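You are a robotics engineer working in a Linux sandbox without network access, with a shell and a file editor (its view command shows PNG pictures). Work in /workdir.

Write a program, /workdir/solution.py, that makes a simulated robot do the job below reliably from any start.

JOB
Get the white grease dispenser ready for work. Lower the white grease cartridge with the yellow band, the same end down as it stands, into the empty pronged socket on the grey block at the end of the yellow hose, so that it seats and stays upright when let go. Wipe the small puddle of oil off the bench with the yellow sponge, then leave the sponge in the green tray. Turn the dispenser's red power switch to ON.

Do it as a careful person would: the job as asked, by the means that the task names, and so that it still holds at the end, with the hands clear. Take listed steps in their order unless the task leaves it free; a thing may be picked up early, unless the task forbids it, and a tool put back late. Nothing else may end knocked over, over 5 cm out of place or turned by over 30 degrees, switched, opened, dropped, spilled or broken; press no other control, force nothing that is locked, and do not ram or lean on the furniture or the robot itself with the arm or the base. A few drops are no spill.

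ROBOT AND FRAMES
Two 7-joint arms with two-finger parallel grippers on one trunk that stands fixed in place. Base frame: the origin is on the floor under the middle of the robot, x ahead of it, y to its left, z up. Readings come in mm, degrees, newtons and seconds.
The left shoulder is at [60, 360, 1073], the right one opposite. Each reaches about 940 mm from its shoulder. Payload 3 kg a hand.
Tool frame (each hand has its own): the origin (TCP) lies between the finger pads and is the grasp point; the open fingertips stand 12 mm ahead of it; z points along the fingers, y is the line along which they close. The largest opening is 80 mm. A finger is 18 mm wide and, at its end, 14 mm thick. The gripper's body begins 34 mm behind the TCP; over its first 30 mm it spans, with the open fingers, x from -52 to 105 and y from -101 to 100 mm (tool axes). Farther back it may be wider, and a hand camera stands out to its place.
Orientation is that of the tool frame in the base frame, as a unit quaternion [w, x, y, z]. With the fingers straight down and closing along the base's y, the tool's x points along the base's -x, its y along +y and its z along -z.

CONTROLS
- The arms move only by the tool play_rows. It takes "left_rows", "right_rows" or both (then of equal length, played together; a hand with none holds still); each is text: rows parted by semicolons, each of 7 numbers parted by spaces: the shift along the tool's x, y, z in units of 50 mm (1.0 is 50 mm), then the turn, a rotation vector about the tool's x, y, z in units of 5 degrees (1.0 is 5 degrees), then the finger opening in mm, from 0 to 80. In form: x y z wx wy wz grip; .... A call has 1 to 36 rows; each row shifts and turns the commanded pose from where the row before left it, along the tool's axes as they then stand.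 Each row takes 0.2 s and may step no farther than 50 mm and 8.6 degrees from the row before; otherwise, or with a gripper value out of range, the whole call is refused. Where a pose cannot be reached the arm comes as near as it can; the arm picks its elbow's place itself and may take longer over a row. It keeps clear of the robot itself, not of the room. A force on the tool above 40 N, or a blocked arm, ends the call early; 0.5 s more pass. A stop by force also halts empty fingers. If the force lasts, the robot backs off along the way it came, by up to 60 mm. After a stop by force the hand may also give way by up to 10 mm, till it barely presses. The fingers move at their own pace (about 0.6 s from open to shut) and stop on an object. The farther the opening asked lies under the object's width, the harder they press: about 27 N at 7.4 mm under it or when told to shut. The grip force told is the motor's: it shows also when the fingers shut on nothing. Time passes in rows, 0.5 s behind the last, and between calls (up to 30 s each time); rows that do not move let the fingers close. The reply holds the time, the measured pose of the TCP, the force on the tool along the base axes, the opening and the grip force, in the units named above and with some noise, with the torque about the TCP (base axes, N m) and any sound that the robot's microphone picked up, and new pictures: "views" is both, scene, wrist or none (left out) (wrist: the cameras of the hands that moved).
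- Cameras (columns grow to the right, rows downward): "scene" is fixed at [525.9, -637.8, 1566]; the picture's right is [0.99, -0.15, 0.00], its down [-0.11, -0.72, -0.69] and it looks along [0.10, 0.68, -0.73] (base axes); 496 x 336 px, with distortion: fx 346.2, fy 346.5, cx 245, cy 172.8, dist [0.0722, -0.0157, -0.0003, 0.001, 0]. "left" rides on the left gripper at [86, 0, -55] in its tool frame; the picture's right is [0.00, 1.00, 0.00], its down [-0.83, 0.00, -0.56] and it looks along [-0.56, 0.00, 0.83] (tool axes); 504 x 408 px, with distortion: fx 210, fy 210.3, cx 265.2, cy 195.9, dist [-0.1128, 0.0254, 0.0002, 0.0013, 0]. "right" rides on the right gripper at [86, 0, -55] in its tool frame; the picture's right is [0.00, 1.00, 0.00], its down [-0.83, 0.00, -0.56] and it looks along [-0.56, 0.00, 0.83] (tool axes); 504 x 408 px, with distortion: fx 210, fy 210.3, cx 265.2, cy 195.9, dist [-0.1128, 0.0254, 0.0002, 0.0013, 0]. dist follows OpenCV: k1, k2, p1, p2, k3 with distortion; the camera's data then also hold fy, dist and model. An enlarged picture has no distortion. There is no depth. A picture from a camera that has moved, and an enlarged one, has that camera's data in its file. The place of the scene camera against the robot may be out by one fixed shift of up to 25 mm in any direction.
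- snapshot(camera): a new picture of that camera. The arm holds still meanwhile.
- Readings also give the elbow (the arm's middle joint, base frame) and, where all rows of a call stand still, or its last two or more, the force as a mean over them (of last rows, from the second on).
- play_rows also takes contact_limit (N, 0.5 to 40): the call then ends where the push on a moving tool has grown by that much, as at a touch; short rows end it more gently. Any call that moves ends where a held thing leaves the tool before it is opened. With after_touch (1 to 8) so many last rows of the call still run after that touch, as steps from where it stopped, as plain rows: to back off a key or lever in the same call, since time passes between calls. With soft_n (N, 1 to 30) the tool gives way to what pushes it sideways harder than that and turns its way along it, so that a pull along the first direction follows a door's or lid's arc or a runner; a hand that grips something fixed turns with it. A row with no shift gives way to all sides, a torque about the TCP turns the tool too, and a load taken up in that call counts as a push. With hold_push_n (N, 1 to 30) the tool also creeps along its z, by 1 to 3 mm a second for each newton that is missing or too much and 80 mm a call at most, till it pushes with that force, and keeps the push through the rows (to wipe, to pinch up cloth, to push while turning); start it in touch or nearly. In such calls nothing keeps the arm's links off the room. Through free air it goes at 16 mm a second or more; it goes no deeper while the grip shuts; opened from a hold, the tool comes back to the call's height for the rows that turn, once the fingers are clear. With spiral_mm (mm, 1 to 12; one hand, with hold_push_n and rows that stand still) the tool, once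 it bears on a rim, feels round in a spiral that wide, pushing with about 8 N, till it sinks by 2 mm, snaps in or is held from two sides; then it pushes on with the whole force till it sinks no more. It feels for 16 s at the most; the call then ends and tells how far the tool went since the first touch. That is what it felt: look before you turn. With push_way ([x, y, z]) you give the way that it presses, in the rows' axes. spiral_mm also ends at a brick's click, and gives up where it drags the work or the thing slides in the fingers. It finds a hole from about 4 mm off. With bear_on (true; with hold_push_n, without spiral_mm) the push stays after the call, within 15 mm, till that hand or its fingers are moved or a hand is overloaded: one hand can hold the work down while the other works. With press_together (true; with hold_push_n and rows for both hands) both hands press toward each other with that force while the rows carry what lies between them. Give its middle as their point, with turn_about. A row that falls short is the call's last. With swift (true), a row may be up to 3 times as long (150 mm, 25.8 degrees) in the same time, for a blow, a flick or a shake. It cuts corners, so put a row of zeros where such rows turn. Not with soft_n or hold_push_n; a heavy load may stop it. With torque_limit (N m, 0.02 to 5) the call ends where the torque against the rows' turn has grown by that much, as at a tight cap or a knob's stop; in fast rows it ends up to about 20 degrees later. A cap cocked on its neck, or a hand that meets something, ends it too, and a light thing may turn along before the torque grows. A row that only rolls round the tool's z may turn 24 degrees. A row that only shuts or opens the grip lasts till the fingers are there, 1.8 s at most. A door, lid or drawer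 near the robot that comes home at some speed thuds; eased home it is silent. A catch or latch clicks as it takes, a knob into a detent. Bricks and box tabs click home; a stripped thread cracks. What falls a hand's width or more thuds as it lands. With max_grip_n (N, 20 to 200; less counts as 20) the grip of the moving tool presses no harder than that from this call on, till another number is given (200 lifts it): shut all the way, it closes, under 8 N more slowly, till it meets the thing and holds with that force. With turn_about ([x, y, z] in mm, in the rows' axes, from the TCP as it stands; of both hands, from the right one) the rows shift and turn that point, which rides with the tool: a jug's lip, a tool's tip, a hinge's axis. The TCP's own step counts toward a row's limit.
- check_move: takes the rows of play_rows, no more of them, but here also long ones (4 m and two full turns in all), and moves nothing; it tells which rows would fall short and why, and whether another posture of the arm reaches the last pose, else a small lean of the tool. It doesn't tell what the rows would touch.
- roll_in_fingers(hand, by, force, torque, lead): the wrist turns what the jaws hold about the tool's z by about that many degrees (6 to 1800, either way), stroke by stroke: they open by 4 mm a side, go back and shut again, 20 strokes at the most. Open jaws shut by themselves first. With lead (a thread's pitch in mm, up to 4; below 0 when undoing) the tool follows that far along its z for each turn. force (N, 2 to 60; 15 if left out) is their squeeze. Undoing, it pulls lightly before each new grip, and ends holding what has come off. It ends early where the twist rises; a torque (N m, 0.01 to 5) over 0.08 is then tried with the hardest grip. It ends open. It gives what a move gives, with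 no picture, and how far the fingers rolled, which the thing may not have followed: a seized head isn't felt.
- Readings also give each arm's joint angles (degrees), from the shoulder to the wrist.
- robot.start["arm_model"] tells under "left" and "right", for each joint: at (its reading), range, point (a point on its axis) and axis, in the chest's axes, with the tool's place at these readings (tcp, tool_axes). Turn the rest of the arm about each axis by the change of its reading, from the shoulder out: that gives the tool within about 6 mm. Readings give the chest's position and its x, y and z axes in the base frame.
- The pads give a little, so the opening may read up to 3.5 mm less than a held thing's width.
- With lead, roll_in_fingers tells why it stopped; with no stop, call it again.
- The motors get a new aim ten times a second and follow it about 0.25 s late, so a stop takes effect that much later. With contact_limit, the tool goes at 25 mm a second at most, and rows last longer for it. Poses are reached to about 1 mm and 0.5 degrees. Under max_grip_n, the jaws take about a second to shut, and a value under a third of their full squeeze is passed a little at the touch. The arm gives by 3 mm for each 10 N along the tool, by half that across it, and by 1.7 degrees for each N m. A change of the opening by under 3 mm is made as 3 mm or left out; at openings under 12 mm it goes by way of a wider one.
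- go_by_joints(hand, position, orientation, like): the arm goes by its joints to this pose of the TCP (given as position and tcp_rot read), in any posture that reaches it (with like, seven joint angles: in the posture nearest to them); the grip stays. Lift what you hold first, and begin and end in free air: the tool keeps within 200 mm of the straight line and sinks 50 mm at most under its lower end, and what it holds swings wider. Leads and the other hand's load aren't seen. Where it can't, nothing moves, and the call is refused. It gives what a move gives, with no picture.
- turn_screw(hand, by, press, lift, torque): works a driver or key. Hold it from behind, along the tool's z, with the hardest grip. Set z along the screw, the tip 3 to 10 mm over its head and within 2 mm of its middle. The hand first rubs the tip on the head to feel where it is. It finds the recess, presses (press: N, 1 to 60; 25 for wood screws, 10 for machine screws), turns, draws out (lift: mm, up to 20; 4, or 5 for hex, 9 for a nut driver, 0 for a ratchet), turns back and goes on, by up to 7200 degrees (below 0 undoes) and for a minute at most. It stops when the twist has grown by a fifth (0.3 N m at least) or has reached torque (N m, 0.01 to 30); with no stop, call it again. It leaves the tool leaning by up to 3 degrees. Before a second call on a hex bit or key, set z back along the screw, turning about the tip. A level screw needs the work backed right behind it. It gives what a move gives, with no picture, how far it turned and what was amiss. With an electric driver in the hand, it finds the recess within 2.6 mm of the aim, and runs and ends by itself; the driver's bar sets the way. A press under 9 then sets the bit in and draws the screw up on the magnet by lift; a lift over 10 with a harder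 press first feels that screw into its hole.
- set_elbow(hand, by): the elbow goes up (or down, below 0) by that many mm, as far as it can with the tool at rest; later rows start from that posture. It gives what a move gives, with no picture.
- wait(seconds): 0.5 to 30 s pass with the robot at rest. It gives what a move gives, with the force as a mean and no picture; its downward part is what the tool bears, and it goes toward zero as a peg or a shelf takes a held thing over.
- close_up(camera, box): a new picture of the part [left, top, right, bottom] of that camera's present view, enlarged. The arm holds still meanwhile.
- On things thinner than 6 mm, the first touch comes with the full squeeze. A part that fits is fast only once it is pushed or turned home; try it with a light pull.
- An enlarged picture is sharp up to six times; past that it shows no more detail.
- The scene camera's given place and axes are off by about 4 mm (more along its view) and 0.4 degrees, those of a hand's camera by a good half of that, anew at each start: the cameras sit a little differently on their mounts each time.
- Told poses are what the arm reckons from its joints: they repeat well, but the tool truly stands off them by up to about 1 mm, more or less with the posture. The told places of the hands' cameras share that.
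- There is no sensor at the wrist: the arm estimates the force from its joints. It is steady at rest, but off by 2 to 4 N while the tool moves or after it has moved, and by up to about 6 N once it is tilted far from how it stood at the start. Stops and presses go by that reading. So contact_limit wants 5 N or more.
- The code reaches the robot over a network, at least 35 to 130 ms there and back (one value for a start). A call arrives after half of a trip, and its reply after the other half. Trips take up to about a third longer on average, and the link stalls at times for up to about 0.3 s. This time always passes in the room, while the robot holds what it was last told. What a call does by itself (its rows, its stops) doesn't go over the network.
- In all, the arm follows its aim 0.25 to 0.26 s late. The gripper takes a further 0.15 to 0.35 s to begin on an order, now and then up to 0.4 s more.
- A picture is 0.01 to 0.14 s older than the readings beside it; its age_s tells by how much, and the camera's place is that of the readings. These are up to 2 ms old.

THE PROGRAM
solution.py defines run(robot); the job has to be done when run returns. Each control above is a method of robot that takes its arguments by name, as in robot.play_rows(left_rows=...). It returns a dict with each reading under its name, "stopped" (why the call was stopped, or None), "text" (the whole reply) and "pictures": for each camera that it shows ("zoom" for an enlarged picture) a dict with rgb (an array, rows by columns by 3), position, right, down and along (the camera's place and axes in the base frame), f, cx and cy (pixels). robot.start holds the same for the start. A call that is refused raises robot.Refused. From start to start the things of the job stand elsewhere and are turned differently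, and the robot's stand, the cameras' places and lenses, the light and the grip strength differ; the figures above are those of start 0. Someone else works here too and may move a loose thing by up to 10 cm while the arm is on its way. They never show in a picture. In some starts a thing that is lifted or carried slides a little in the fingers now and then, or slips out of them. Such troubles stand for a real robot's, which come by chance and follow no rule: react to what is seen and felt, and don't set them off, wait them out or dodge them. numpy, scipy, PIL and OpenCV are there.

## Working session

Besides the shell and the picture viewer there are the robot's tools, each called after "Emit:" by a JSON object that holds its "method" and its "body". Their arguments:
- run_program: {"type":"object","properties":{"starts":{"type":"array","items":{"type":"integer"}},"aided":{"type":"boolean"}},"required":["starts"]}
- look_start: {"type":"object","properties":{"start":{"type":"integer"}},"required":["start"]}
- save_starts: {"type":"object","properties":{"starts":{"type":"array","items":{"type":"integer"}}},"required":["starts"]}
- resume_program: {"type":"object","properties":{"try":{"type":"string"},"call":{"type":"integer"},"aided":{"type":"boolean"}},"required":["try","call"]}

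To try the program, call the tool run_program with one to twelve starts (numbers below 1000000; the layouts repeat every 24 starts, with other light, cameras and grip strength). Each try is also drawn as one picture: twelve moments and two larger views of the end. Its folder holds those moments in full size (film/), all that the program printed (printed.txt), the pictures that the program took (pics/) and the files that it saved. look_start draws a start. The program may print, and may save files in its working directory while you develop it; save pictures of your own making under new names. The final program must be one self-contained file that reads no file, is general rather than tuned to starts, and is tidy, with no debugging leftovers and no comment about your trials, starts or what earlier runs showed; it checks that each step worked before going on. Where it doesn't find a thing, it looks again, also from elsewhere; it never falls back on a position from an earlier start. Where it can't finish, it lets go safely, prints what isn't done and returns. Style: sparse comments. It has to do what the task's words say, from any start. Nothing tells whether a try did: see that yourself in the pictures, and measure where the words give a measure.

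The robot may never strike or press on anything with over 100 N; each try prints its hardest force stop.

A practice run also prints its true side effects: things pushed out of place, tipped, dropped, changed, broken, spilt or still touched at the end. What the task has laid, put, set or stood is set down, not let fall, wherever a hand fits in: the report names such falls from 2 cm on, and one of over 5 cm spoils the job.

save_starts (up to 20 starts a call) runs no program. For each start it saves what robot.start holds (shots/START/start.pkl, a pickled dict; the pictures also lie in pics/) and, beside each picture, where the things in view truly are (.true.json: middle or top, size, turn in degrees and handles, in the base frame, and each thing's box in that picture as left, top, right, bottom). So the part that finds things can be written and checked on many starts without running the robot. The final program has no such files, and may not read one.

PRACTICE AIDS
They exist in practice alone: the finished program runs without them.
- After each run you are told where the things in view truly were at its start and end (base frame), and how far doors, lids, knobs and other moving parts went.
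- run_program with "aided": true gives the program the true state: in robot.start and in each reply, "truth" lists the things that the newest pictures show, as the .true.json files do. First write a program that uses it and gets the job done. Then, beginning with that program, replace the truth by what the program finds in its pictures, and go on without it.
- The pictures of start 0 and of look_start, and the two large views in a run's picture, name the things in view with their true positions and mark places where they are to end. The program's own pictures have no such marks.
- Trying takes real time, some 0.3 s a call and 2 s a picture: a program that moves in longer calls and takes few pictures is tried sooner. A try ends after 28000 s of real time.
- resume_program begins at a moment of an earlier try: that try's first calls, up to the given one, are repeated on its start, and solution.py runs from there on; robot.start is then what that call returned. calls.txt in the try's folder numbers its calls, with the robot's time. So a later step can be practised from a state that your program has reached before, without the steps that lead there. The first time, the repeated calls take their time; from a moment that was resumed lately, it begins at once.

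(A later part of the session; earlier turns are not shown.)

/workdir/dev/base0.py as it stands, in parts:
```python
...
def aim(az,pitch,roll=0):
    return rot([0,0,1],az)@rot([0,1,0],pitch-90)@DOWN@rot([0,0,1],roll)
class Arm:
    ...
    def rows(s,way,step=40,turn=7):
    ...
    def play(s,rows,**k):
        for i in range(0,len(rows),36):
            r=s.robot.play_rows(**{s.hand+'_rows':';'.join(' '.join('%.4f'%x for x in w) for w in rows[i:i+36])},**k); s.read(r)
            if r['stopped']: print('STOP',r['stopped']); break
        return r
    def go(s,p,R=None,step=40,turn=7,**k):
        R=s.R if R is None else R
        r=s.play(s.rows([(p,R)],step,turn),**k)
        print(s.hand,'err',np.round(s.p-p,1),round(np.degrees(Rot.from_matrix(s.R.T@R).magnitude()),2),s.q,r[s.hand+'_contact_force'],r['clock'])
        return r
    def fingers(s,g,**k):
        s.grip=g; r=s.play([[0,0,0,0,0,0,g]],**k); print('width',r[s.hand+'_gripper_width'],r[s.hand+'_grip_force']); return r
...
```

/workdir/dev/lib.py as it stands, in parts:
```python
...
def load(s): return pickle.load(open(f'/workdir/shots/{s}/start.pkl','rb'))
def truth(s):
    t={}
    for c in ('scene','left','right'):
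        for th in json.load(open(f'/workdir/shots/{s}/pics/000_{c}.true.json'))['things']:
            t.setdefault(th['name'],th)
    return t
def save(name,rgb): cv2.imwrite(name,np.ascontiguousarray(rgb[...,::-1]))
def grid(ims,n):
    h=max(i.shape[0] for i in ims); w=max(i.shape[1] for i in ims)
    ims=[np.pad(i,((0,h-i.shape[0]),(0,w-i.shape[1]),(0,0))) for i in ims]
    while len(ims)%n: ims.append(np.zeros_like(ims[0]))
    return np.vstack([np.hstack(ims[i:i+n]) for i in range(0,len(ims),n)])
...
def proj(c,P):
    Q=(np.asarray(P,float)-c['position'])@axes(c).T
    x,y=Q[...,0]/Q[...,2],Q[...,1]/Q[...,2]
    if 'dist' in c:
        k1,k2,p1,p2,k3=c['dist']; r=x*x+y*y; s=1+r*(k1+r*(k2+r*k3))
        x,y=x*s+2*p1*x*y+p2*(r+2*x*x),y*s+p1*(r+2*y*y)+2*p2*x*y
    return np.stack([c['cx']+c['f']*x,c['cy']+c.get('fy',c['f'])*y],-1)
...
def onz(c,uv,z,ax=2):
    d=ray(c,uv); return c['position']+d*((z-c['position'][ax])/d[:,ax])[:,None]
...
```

```bash
cd /workdir/dev; grep -v -e chest -e '^right_' -e elbow ../runs/005_start0/printed.txt | cut -c1-170 | head -75; python3 -c "
from lib import *
o=pickle.load(open('../runs/005_start0/e3.pkl','rb'))
ims=[]
for k in ['c1','c3','c4','c6','c7','c8','s1','s3','s5','s6z','k0z','k0a','k0bz','k1bz','k2bz','k2b']:
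    im=o[k]['rgb'].copy(); cv2.putText(im,k,(5,20),0,0.7,(255,255,0),2); ims.append(im)
save('a.png',grid(ims,4))
"
```

```text
left err [-0.3 -0.3 -0.5] 0.18 [3.8, 19.3, 5.6, 128.7, -4.1, -17.9, 0.5] [2.8, 2.1, 1.2] 2.4
left err [ 0.5 -0.5  0.2] 0.18 [5.7, 29.8, 4.1, 118.1, -3.1, -17.8, -0.5] [0.8, 3.0, 1.1] 3.5
left err [-0.4  0.5  0.6] 0.35 [7.4, 38.4, 2.7, 108.5, -2.0, -16.7, -0.7] [0.7, 1.1, 0.8] 5.3
width 36.3 27.4
width 36.3 27.2
left err [ 0.3  0.4 -0.3] 0.19 [5.2, 28.8, 5.0, 109.8, -2.7, -8.3, -0.7] [1.9, 1.3, -1.0] 9.5
left err [ 0.  -0.6  0.6] 0.44 [16.9, 47.1, -0.8, 77.6, -2.1, 5.2, 2.5] [2.1, 1.7, -0.3] 11.9
STOP stopped in row 11 (left hand): the force on the tool changed by as much as was asked; the commanded pose now lies on the row's line, as far along as the tool got
left err [ 0.  -0.6  5.3] 0.22 [16.6, 51.3, -0.3, 77.2, -1.9, 1.3, 2.4] [2.1, 1.6, 2.4] 15.2
clock: 15.2
left_position: [890.0, 114.4, 967.3]
left_tcp_rot: [0.42, 0.126, 0.897, -0.06]
left_contact_force: [2.1, 1.6, 2.4]
left_wrist_torque: [0.08, 0.66, 0.16]
left_gripper_width: 36.3
left_grip_force: 26.5
left_joint angles: [16.6, 51.3, -0.3, 77.2, -1.9, 1.3, 2.4]
left joints allow a turn about the tool's z of: [250.0, -160.0]
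stopped in row 11 (left hand): the force on the tool changed by as much as was asked; the commanded pose now lies on the row's line, as far along as the tool got
width 70.2 0.0
left err [ 0.5  0.9 -0.6] 0.2 [16.6, 35.5, -0.5, 97.0, -2.1, -2.5, 2.6] [2.6, 2.0, 0.4] 18.3
left err [0.3 0.9 1.1] 0.43 [-15.2, 19.1, 29.8, 106.5, -11.5, 57.3, -60.9] [1.3, -0.7, 1.9] 21.4
left err [-0.7 -0.9 -0.6] 0.29 [-10.5, 33.9, 23.6, 110.1, -20.0, 40.2, -54.8] [1.0, 1.0, 1.4] 23.9
width 23.4 15.1
width 23.4 14.4
left err [-0.6 -0.3 -0.7] 0.44 [-12.1, 27.7, 25.9, 110.3, -16.9, 45.9, -56.8] [1.1, 1.2, 0.2] 29.9
left err [ 0.2 -0.6  0.7] 0.27 [-1.7, 37.7, 27.2, 94.6, -20.6, 52.6, -56.9] [-0.3, 2.5, 0.6] 31.7
left err [-0.2  0.2 -0.2] 0.27 [-0.5, 42.2, 25.3, 94.9, -22.7, 47.8, -55.7] [0.9, 1.4, 1.5] 33.0
STOP stopped in row 5 (left hand): the force on the tool changed by as much as was asked; the commanded pose now lies on the row's line, as far along as the tool got
left err [ 0.1 -0.2  5. ] 0.36 [-0.1, 43.4, 24.9, 94.1, -22.8, 47.9, -55.8] [1.6, 0.5, 4.7] 34.9
stopped in row 5 (left hand): the force on the tool changed by as much as was asked; the commanded pose now lies on the row's line, as far along as the tool got [697.1 11
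clock: 38.3
left_position: [696.5, 110.2, 839.2]
left_tcp_rot: [0.001, 0.708, 0.706, -0.003]
left_contact_force: [3.0, -5.4, 3.8]
left_wrist_torque: [0.08, 0.48, -0.01]
left_gripper_width: 23.4
left_grip_force: 15.1
left_joint angles: [0.2, 43.5, 24.7, 94.2, -22.6, 47.4, -55.9]
left joints allow a turn about the tool's z of: [170.0, -210.0]
left err [ 0.3  2.8 -2. ] 0.3 [-2.2, 33.7, 27.9, 93.3, -18.1, 57.7, -58.6] [1.0, 0.4, 0.8] 40.1
left err [ 0.  -0.5  0.6] 0.41 [-9.6, 28.7, 27.2, 100.4, -15.8, 54.9, -65.8] [0.7, -1.4, 0.2] 41.8
left err [-0.7  1.3 -1.6] 0.5 [-22.2, 0.3, 28.4, 121.7, 0.3, 57.8, -83.8] [0.6, 0.0, 1.5] 43.6
right err [-0.2 -0.1  0.3] 0.26 [12.1, 16.9, -3.3, 120.0, -52.3, 6.1, 59.5] [0.0, 0.1, 1.2] 45.9
right err [ 0.1  0.3 -0.5] 0.31 [22.9, 32.8, -12.0, 103.1, -66.6, 18.5, 68.1] [0.3, 1.5, -0.1] 47.4
right err [-0.5 -0.5  0.1] 0.26 [21.1, 37.5, -11.6, 98.7, -65.0, 17.4, 66.4] [1.7, 1.3, 1.0] 48.9
width 30.8 27.4
width 30.8 27.0
right err [-0.4  0.1  0. ] 0.38 [17.5, 37.4, -9.7, 99.9, -62.2, 9.9, 67.1] [-2.5, 2.9, 1.9] 52.2
right err [-0.4  0.   0.1] 0.12 [11.2, 37.7, -4.6, 101.1, -56.6, 3.2, 64.3] [-7.7, 0.3, 0.6] 53.6
right err [-0.4  0.   0.1] 0.27 [2.8, 38.7, 3.6, 102.3, -51.7, -2.1, 60.4] [-7.6, 1.5, 0.6] 55.0
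right err [-0.3 -0.1  0.1] 0.18 [-6.9, 40.9, 13.5, 103.0, -48.9, -6.3, 57.1] [-7.7, 1.6, 3.8] 56.3
width 49.9 0.1
right err [ 2.2 -0.2 -0.9] 0.59 [14.3, 33.0, -7.8, 106.0, -55.8, 1.9, 64.7] [0.2, 2.0, -0.8] 59.1
right err [-0.  -0.2 -0.4] 0.19 [24.9, 32.9, -14.3, 103.4, -63.9, 17.5, 66.2] [0.9, 0.5, 0.1] 61.3
right err [-0.2  0.1  1.5] 0.38 [23.5, 37.6, -14.2, 98.9, -62.7, 16.8, 65.4] [1.2, 0.2, 0.1] 63.5
width 30.8 27.2
width 30.8 26.4
right err [-0.3  0.2  1.2] 0.31 [19.5, 37.4, -12.0, 100.3, -59.6, 8.9, 65.9] [1.6, 5.0, 2.3] 67.2
right err [-0.3 -0.1  1.3] 0.17 [12.7, 37.5, -6.2, 101.6, -54.1, 2.6, 62.6] [-4.4, 1.3, 4.2] 68.8
right err [-0.3 -0.4  1.3] 0.15 [4.5, 38.4, 1.7, 102.7, -49.7, -3.0, 59.3] [-5.3, 3.4, 4.8] 70.0
right err [-0.4 -0.5  1.4] 0.06 [-6.8, 40.8, 13.5, 103.4, -47.0, -6.5, 55.3] [-5.3, 0.6, 7.6] 71.2
width 49.9 0.0
right err [ 1.8 -0.3 -4.8] 0.47 [14.4, 33.3, -7.8, 106.2, -54.2, 1.8, 62.5] [0.9, 1.1, 0.1] 74.1
right err [ 0.7 -0.2  0.3] 0.48 [26.1, 33.1, -15.7, 103.4, -62.2, 17.2, 65.6] [-0.1, 0.3, -2.3] 75.5
right err [-1.2  0.5 -0.2] 0.46 [24.7, 37.8, -15.7, 99.2, -61.9, 15.7, 64.7] [-0.9, 0.4, 0.4] 77.0
width 30.8 27.1
width 30.8 27.6
right err [-1.3  0.  -0.4] 0.32 [20.0, 37.6, -12.7, 100.6, -58.1, 8.1, 64.5] [-4.4, -5.6, 1.7] 81.0
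right err [-1.3  0.  -0.4] 0.26 [14.1, 37.7, -7.7, 101.8, -53.4, 2.0, 62.3] [-10.4, -4.0, 0.7] 82.2
right err [-1.   0.1 -0.2] 0.96 [6.4, 38.3, -0.1, 102.8, -48.8, -2.6, 59.5] [-13.2, -3.5, -0.2] 83.6
right err [-0.7  0.1 -1.3] 0.26 [-6.1, 40.9, 13.0, 103.5, -46.0, -6.5, 54.7] [-12.6, -1.6, 0.8] 85.1
width 49.9 0.1
right err [4.1 1.1 2. ] 1.1 [14.5, 33.0, -7.9, 106.2, -52.0, 1.4, 61.4] [-0.2, 0.6, -1.0] 88.1
right err [ 0.4 -0.9 -0.7] 0.32 [13.5, 11.8, -4.0, 124.1, -48.8, 7.2, 56.3] [1.8, -0.2, 0.4] 89.7
```

View /workdir/dev/a.png

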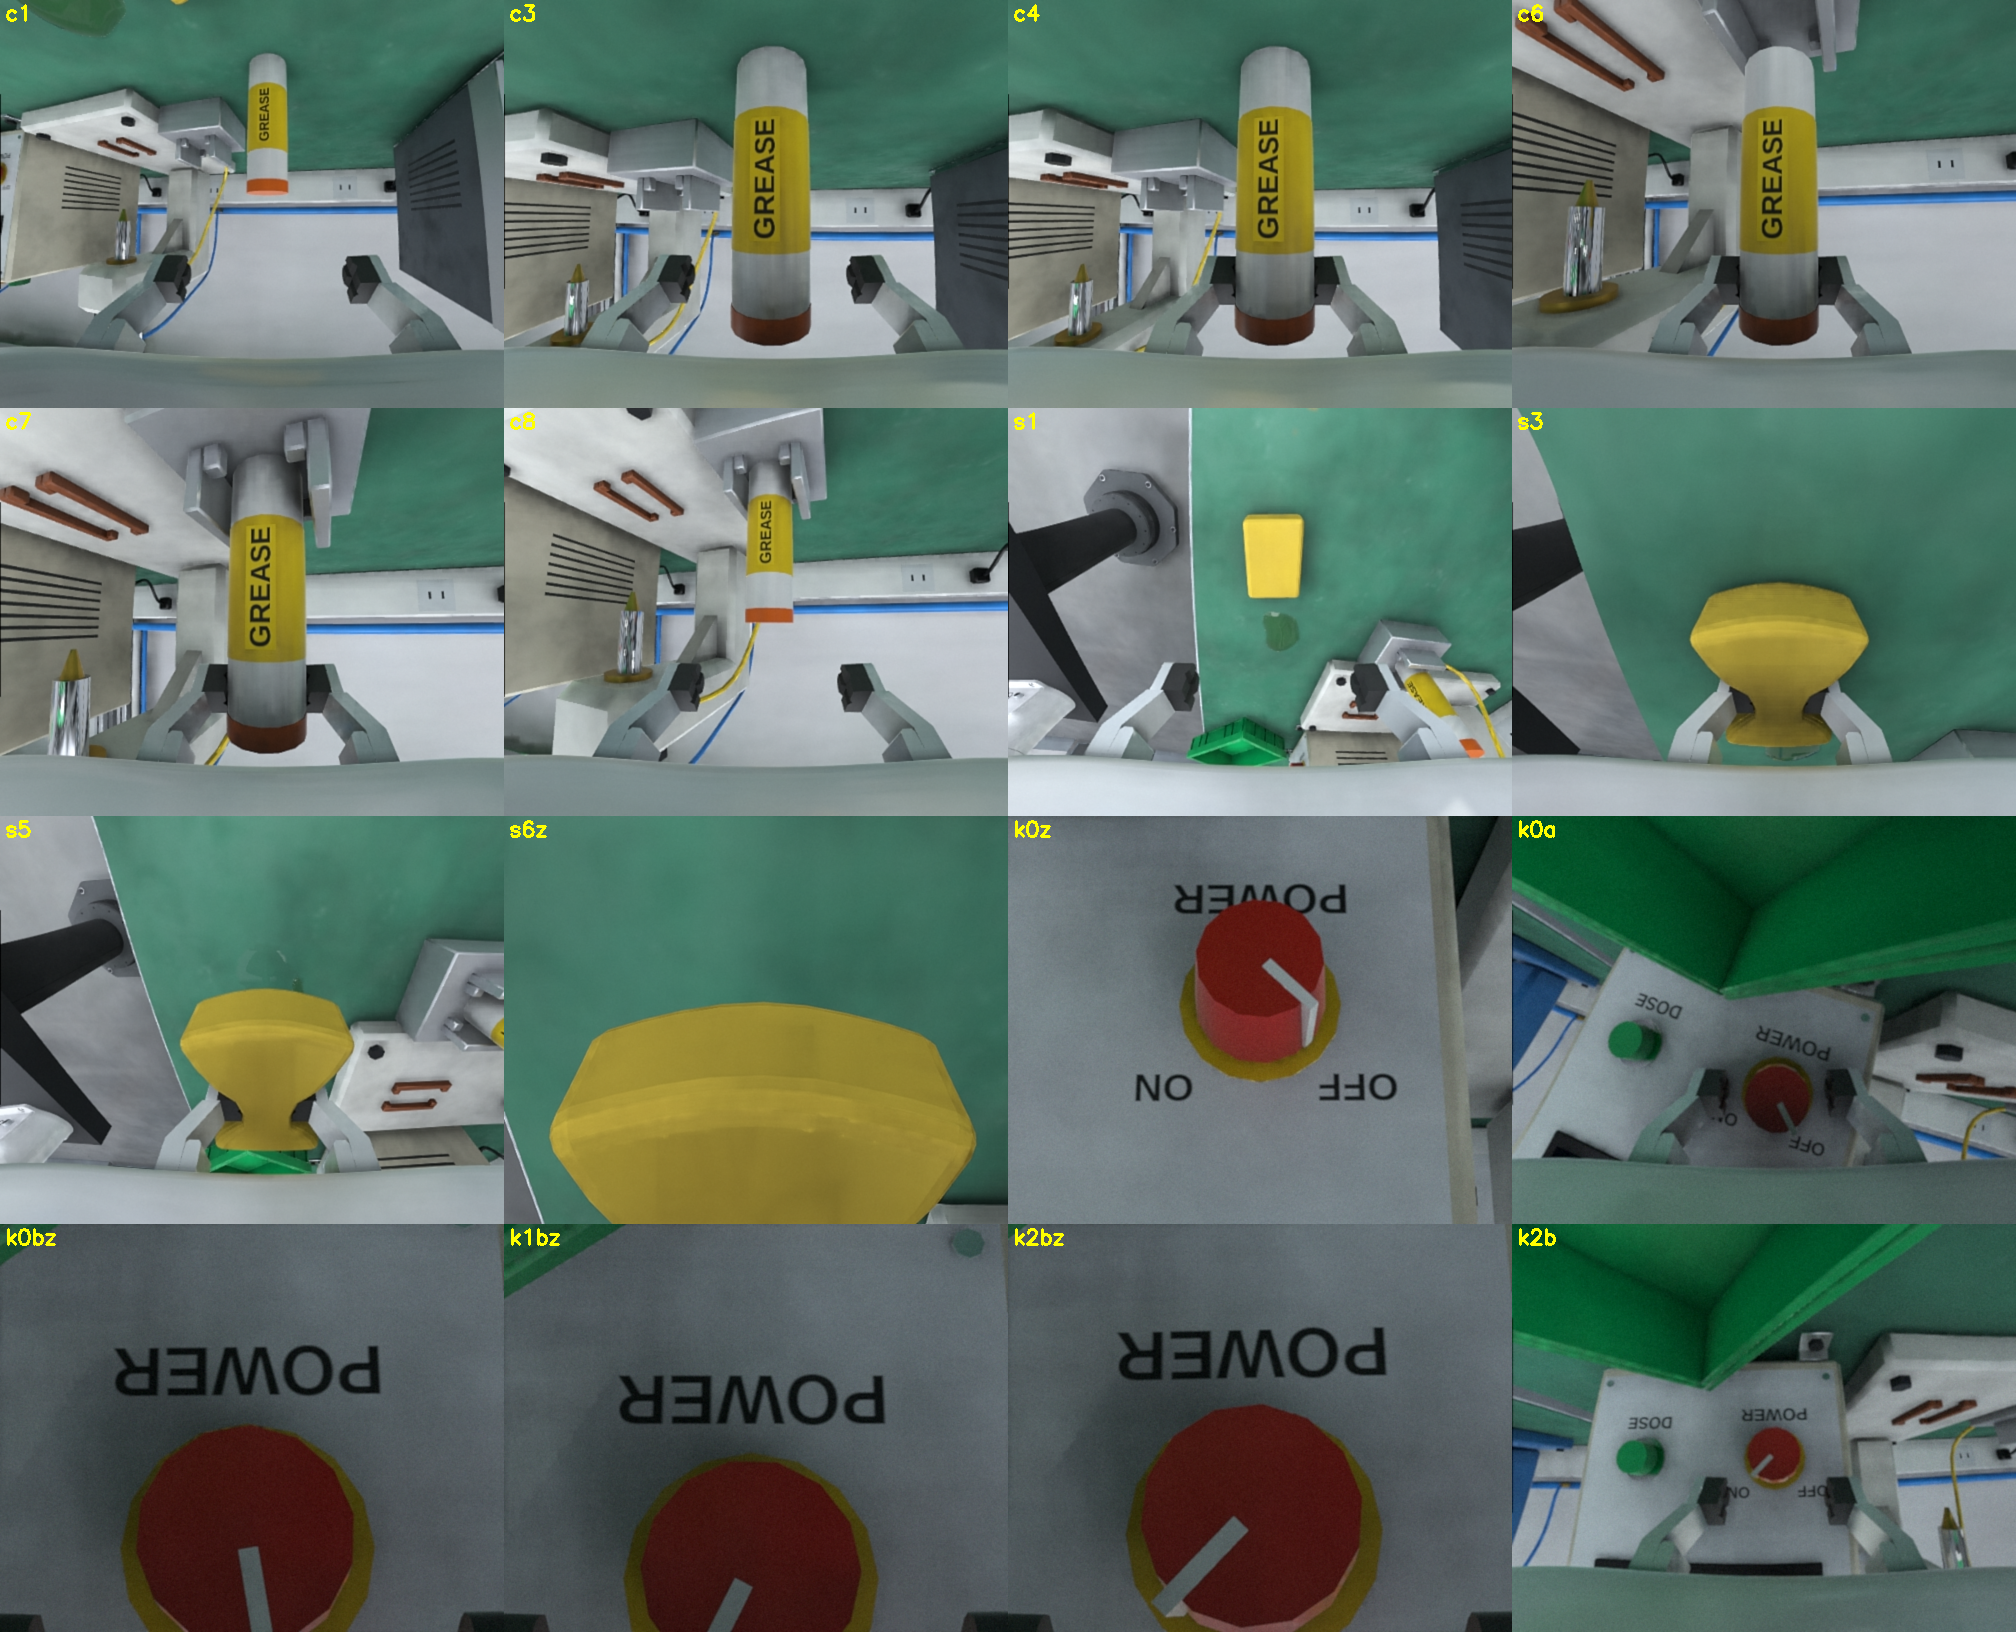

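```bash
cd /workdir/dev; cat >> lib.py <<'E'
def station(s):
    t=truth(s)['cartridge socket']; a=np.radians(t['yaw']+90); R=np.array([[np.cos(a),-np.sin(a),0],[np.sin(a),np.cos(a),0],[0,0,1]]); O=np.array([*t['top'][:2],0])
    return lambda p:np.asarray(p,float)@R.T+O
E
python3 -c "
from lib import *
np.set_printoptions(precision=2,suppress=True,linewidth=170)
D={}
for s in range(40):
    d=load(s); T=station(s); t=truth(s)
    for cam in ('left','right','scene'):
        c=d['pictures'][cam]; im=cv2.GaussianBlur(c['rgb'].astype(np.float32),(0,0),.8); hsv=cv2.cvtColor(im/255,cv2.COLOR_RGB2HSV)
        ca=np.array(t['grease cartridge']['centre']); n=c['position']-ca; n[2]=0; n/=np.linalg.norm(n)
        pts={'mat':T([-270,30,820]),'puddle':T([-192,-5,820]),'sponge':T([-220,115,850]),'tray':np.array(t['parts tray']['centre'])-[0,0,20],'cap':ca+[0,0,60]+n*8,'band':ca+n*18,'white':ca+n*18+[0,0,42],'knob':T([-100,-321,912]),'button':T([-93,-409,907]),'rust':T([-217,275,820]),'plate':T([-60,-140,845]),'block':T([-40,0,860])}
        for k,p in pts.items():
            if cam=='right' and k not in('tray','knob','button','mat','puddle','plate'): continue
            if cam=='left' and k in('tray','knob','button'): continue
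            u,v=np.round(proj(c,p)).astype(int)
            if 0<=u<im.shape[1] and 0<=v<im.shape[0]: D.setdefault((k,cam=='scene'),[]).append([*hsv[v,u],im[v,u,0]/im[v,u,1],im[v,u,2]/im[v,u,1]])
        if cam!='scene': D.setdefault(('body',False),[]).append([*hsv[390,250],im[390,250,0]/im[390,250,1],im[390,250,2]/im[390,250,1]])
for k,v in sorted(D.items()):
    v=np.array(v); print(k,len(v),*[np.percentile(v[:,i],[5,50,95]) for i in range(5)])
o=pickle.load(open('../runs/005_start0/e3.pkl','rb'))
c=o['c3']
for n,uv in dict(foot=(267,46),band0=(267,106),band1=(267,254),cap0=(267,319),cap1=(267,345)).items():
    print(n,onz(c,uv,803-18.1,0))
print(onz(c,[(228,250),(306,250),(226,325),(308,325),(233,70),(302,70)],803,0))
"

```

```text
('band', False) 39 [ 47.46  52.41 113.46] [0.06 0.87 0.9 ] [0.49 0.62 0.81] [0.97 1.13 1.22] [0.12 0.15 0.95]
('band', True) 40 [ 48.94  53.19 121.29] [0.26 0.78 0.87] [0.38 0.55 0.73] [0.85 1.1  1.16] [0.15 0.25 0.77]
('block', False) 40 [ 24.16 134.38 238.07] [0.01 0.05 0.1 ] [0.4  0.56 0.67] [0.95 0.99 1.05] [0.94 0.99 1.04]
('block', True) 40 [ 42.52 148.81 213.84] [0.01 0.06 0.2 ] [0.38 0.57 0.73] [0.8  0.96 1.01] [0.89 0.98 1.04]
('body', False) 80 [ 27.18  76.54 221.62] [0.01 0.04 0.11] [0.53 0.66 0.8 ] [0.95 1.   1.04] [0.94 0.98 1.04]
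('button', False) 40 [144.83 147.35 150.76] [0.75 0.91 0.97] [0.41 0.49 0.58] [0.03 0.09 0.25] [0.47 0.52 0.57]
('button', True) 37 [ 79.95 146.76 164.33] [0.07 0.39 0.64] [0.27 0.48 0.68] [0.36 0.61 0.98] [0.64 0.81 0.95]
('cap', False) 38 [20.23 21.68 40.2 ] [0.33 0.81 0.85] [0.57 0.8  0.96] [1.26 2.06 2.28] [0.33 0.39 0.84]
('cap', True) 40 [ 19.05  22.31 162.63] [0.09 0.64 0.78] [0.4  0.72 0.92] [0.92 1.69 2.04] [0.44 0.6  0.92]
('knob', False) 40 [0.75 3.39 4.72] [0.71 0.76 0.8 ] [0.48 0.59 0.67] [3.02 3.56 3.95] [0.78 0.86 0.97]
('knob', True) 40 [  1.74   9.86 148.02] [0.12 0.42 0.78] [0.28 0.46 0.63] [0.65 1.55 3.37] [0.66 0.87 0.97]
('mat', False) 75 [140.77 149.45 157.6 ] [0.36 0.4  0.44] [0.41 0.51 0.62] [0.56 0.6  0.64] [0.76 0.79 0.84]
('mat', True) 40 [ 45.95 149.97 158.57] [0.05 0.39 0.44] [0.4  0.52 0.62] [0.56 0.61 1.  ] [0.78 0.81 0.97]
('plate', False) 78 [ 37.01  60.17 182.16] [0.02 0.07 0.14] [0.55 0.73 0.84] [0.96 1.   1.05] [0.91 0.94 1.  ]
('plate', True) 40 [ 36.67  59.06 164.28] [0.03 0.07 0.12] [0.65 0.75 0.88] [0.96 1.   1.04] [0.92 0.95 0.99]
('puddle', False) 77 [119.66 128.31 136.7 ] [0.38 0.43 0.49] [0.32 0.4  0.48] [0.51 0.57 0.63] [0.58 0.63 0.68]
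('puddle', True) 40 [113.49 128.6  148.29] [0.19 0.39 0.44] [0.33 0.4  0.54] [0.56 0.61 0.81] [0.64 0.67 0.84]
('rust', False) 40 [39.55 45.8  66.63] [0.32 0.48 0.56] [0.44 0.54 0.63] [0.98 1.14 1.2 ] [0.51 0.57 0.69]
('rust', True) 31 [ 54.3   86.04 154.  ] [0.15 0.3  0.44] [0.41 0.52 0.65] [0.59 0.87 1.03] [0.62 0.74 0.9 ]
('sponge', False) 40 [44.59 48.27 51.6 ] [0.65 0.69 0.73] [0.74 0.87 1.  ] [1.1  1.15 1.23] [0.34 0.36 0.39]
('sponge', True) 40 [46.07 48.41 53.53] [0.07 0.68 0.72] [0.48 0.85 0.98] [1.02 1.14 1.19] [0.33 0.36 0.94]
('tray', False) 40 [141.   143.78 146.78] [0.66 0.72 0.8 ] [0.52 0.6  0.68] [0.2  0.28 0.34] [0.52 0.56 0.6 ]
('tray', True) 40 [139.19 143.3  147.54] [0.56 0.69 0.8 ] [0.5  0.6  0.67] [0.2  0.31 0.44] [0.55 0.57 0.65]
('white', False) 39 [ 34.95  91.9  173.03] [0.03 0.06 0.14] [0.54 0.7  0.87] [0.93 0.97 1.06] [0.9  0.95 0.99]
('white', True) 40 [ 20.69  54.83 144.8 ] [0.06 0.32 0.79] [0.43 0.61 0.83] [0.86 1.03 1.91] [0.3  0.72 0.97]
foot [[784.9  229.51 823.22]]
band0 [[784.9  229.53 852.18]]
band1 [[784.9  229.54 910.32]]
cap0 [[784.9  229.53 934.39]]
cap1 [[784.9  229.52 944.27]]
[[803.   206.96 912.34]
 [803.   243.54 911.17]
 [803.   205.98 948.25]
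 [803.   244.36 944.26]
 [803.   207.14 817.88]
 [803.   243.84 823.67]]
```

```bash
cd /workdir/dev; cat > e4.py <<'E'
def run(robot):
    L=Arm(robot,'left'); R=Arm(robot,'right'); out={}
    def shot(n,a,box=None):
        r=robot.snapshot(camera=a.hand); out[n]=r['pictures'][a.hand]
    def oil(n):
        c=robot.snapshot(camera='right')['pictures']['right']
        P=np.array([700,112,820])-c['position']; x,y,z=np.array([c['right'],c['down'],c['along']])@P
        u,v=c['cx']+c['f']*x/z,c['cy']+c['f']*y/z
        out[n]=robot.close_up(camera='right',box=[int(u-50),int(v-40),int(u+50),int(v+40)])['pictures']['zoom']
    R.go([600,-170,1120],aim(60,75))
    L.go([670,230,1000],aim(-80,90)); oil('o0')
    L.go([670,230,842],aim(-80,90),step=20)
    L.fingers(0); shot('s3',L)
    L.go([670,230,900],aim(-80,90),step=20)
    Q=aim(-90,90)
    for i,y in enumerate((112,100,124)):
        L.go([635,y,880],Q,step=20)
        L.go([635,y,850],Q,step=20)
        r=L.go([635,y,832],Q,step=3,contact_limit=5); print(r['stopped'],L.p)
        p=L.p.copy()
        r=L.play(L.rows([(p+[110,0,0],Q)]+([(p,Q)] if i else []),step=10),hold_push_n=6); print(r['stopped'],L.p,r['left_contact_force']); shot('w%d'%i,L)
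        L.go(L.p+[0,0,50],Q,step=20)
        L.go([620,300,950],Q); oil('o%d'%(i+1))
    L.go([670,230,900],Q); r=L.go([670,230,832],Q,step=5,contact_limit=5); L.fingers(70); L.go([670,230,1000],Q)
    L.go([670,115,980],Q); out['top']=robot.close_up(camera='left',box=[190,20,340,200])['pictures']['zoom']; shot('t',L)
    pickle.dump(out,open('e4.pkl','wb'))
E
cat base0.py e4.py > ../solution.py
```

```text
(no output)
```

Emit:
{"method": "run_program", "body": {"starts": [0]}}

```text
start 0: the program ran to its end; ended at 60 s after 42 calls; force stops 0; side effects: none; picture: runs/006_start0/film.png
truly, at the start (base frame, mm): grease cartridge middle [803.0, 225.0, 882.0], turned -93.0 degrees; cartridge socket top [890.0, 115.0, 860.0], turned -90.0 degrees; sponge middle [670.0, 230.0, 835.0]; parts tray middle [660.0, -268.0, 845.0], turned 49.0 degrees; grease dispenser power switch middle [795.0, -206.0, 905.0], turned to 0.0 degrees (shut 0.0, open 90.0); solder pot power switch middle [795.0, 520.0, 905.0], turned to 0.0 degrees (shut 0.0, open 90.0); grease dispenser dose button middle [801.0, -294.0, 905.0], slid to -0.0 (shut 0.0, open 2.0)
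truly, at the end (base frame, mm): grease cartridge middle [803.0, 225.0, 882.0], turned -93.0 degrees; cartridge socket top [890.0, 115.0, 860.0], turned -90.0 degrees; sponge middle [670.0, 230.0, 835.0]; parts tray middle [660.0, -268.0, 845.0], turned 49.0 degrees; grease dispenser power switch middle [795.0, -206.0, 905.0], turned to 0.0 degrees (shut 0.0, open 90.0); grease dispenser grease nozzle middle [890.0, -30.0, 1025.0], slid to -0.0 (shut 0.0, open 77.0); grease dispenser dose button middle [801.0, -294.0, 905.0], slid to -0.0 (shut 0.0, open 2.0); coil bench right drawer middle [709.0, -170.0, 721.0], slid to 0.0 (shut 0.0, open 336.0)
truly, parts that move: grease dispenser power switch turns from 0 (shut) to 90 (open) degrees: 0 at the start, 0 to 0 on the way, 0 at the end; solder pot power switch turns from 0 (shut) to 90 (open) degrees: 0 at the start, 0 to 0 on the way, 0 at the end; grease dispenser dose button slides from 0 (shut) to 2 (open) mm: -0 at the start, -0 to -0 on the way, -0 at the end; grease dispenser grease nozzle slides from 0 (shut) to 77 (open) mm: -0 at the start, -0 to -0 on the way, -0 at the end; coil bench right drawer slides from 0 (shut) to 336 (open) mm: 0 at the start, 0 to 0 on the way, 0 at the end
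0.2  0.3 -1.4] 0.23 [12.0, 43.9, 10.3, 81.1, -8.4, 55.7, -65.6] [1.1, 0.5, 0.8] 21.5
left err [-0.4 -0.4 -0.4] 0.2 [-3.6, 11.5, 10.0, 123.0, -2.9, 45.8, -81.7] [1.5, 0.0, 0.5] 23.4
left err [ 0.6 -0.1  0.9] 0.49 [11.7, 28.8, 13.5, 109.0, -9.9, 43.1, -59.5] [0.9, 0.2, 1.4] 26.5
left err [-0.1 -0.2 -0.5] 0.4 [11.8, 32.2, 13.1, 108.8, -10.2, 40.2, -59.0] [-0.4, 0.6, 2.2] 27.5
STOP stopped in row 6 (left hand): the force on the tool changed by as much as was asked; the commanded pose now lies on the row's line, as far along as the tool got
left err [ 0.4 -1.   9.7] 0.3 [12.4, 33.1, 12.6, 108.5, -11.0, 39.7, -58.4] [0.8, -0.6, 3.8] 29.3
stopped in row 6 (left hand): the force on the tool changed by as much as was asked; the commanded pose now lies on the row's line, as far along as the tool got [635.4  99.  841.7]
None [637.2 100.5 839.2] [6.8, 1.0, 6.2]
left err [-2.5  0.  -2.6] 0.36 [10.5, 28.2, 14.6, 109.0, -9.4, 43.9, -59.7] [1.5, 0.8, 1.3] 35.6
left err [ 0.9 -0.1  0.4] 0.23 [-5.3, 11.7, 11.7, 122.8, -3.5, 45.8, -81.6] [1.9, -0.5, 1.3] 37.4
left err [-0.8  0.   1.2] 0.27 [8.3, 27.5, 14.7, 111.3, -9.6, 42.4, -61.6] [1.0, 1.6, 1.8] 40.3
left err [ 0.1 -0.6 -0.1] 0.23 [9.3, 30.9, 13.6, 111.0, -11.3, 39.5, -60.3] [1.2, -0.4, 0.8] 41.3
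STOP stopped in row 5 (left hand): the force on the tool changed by as much as was asked; the commanded pose now lies on the row's line, as far along as the tool got
left err [ 0.3 -0.6 10.8] 0.3 [9.4, 31.8, 13.5, 110.8, -11.6, 38.9, -60.2] [1.6, 0.4, 2.4] 42.8
stopped in row 5 (left hand): the force on the tool changed by as much as was asked; the commanded pose now lies on the row's line, as far along as the tool got [635.3 123.4 842.8]
None [638.5 124.8 839.3] [10.0, -0.6, 6.8]
left err [-2.9 -1.  -2.6] 0.48 [7.9, 27.2, 15.2, 110.6, -10.2, 43.9, -61.1] [3.4, -0.4, -0.4] 49.1
left err [ 0.8 -0.1  0. ] 0.3 [-6.5, 11.8, 12.9, 122.7, -3.7, 46.0, -81.5] [1.0, -1.2, 1.7] 50.8
left err [ 0.1 -0.1  0.7] 0.0 [-0.5, 25.7, 13.3, 110.5, -8.1, 44.7, -72.7] [0.7, 1.6, -0.5] 52.2
STOP stopped in row 14 (left hand): the force on the tool changed by as much as was asked; the commanded pose now lies on the row's line, as far along as the tool got
left err [ 0.  -0.2 10.9] 0.23 [0.4, 31.8, 12.1, 110.5, -10.1, 38.8, -71.5] [1.0, 1.3, 2.6] 55.6
width 69.4 0.0
left err [-0.4  0.8  0.6] 0.3 [-1.9, 17.1, 15.1, 107.2, -5.3, 56.2, -74.3] [1.1, 0.8, 0.6] 58.4
left err [ 0.5 -0.5 -0.6] 0.41 [6.8, 24.9, 17.3, 99.3, -8.8, 57.0, -62.3] [1.7, 1.0, 1.5] 59.6
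```

```bash
cd /workdir/dev; python3 -c "
from lib import *
o=pickle.load(open('../runs/006_start0/e4.pkl','rb'))
ims=[]
for k in ['o0','o1','o2','o3','w0','t']:
    im=o[k]['rgb'].copy(); cv2.putText(im,k,(5,20),0,0.7,(255,255,0),2); ims.append(im)
save('a.png',grid(ims,3))
"
```

```text
(no output)
```

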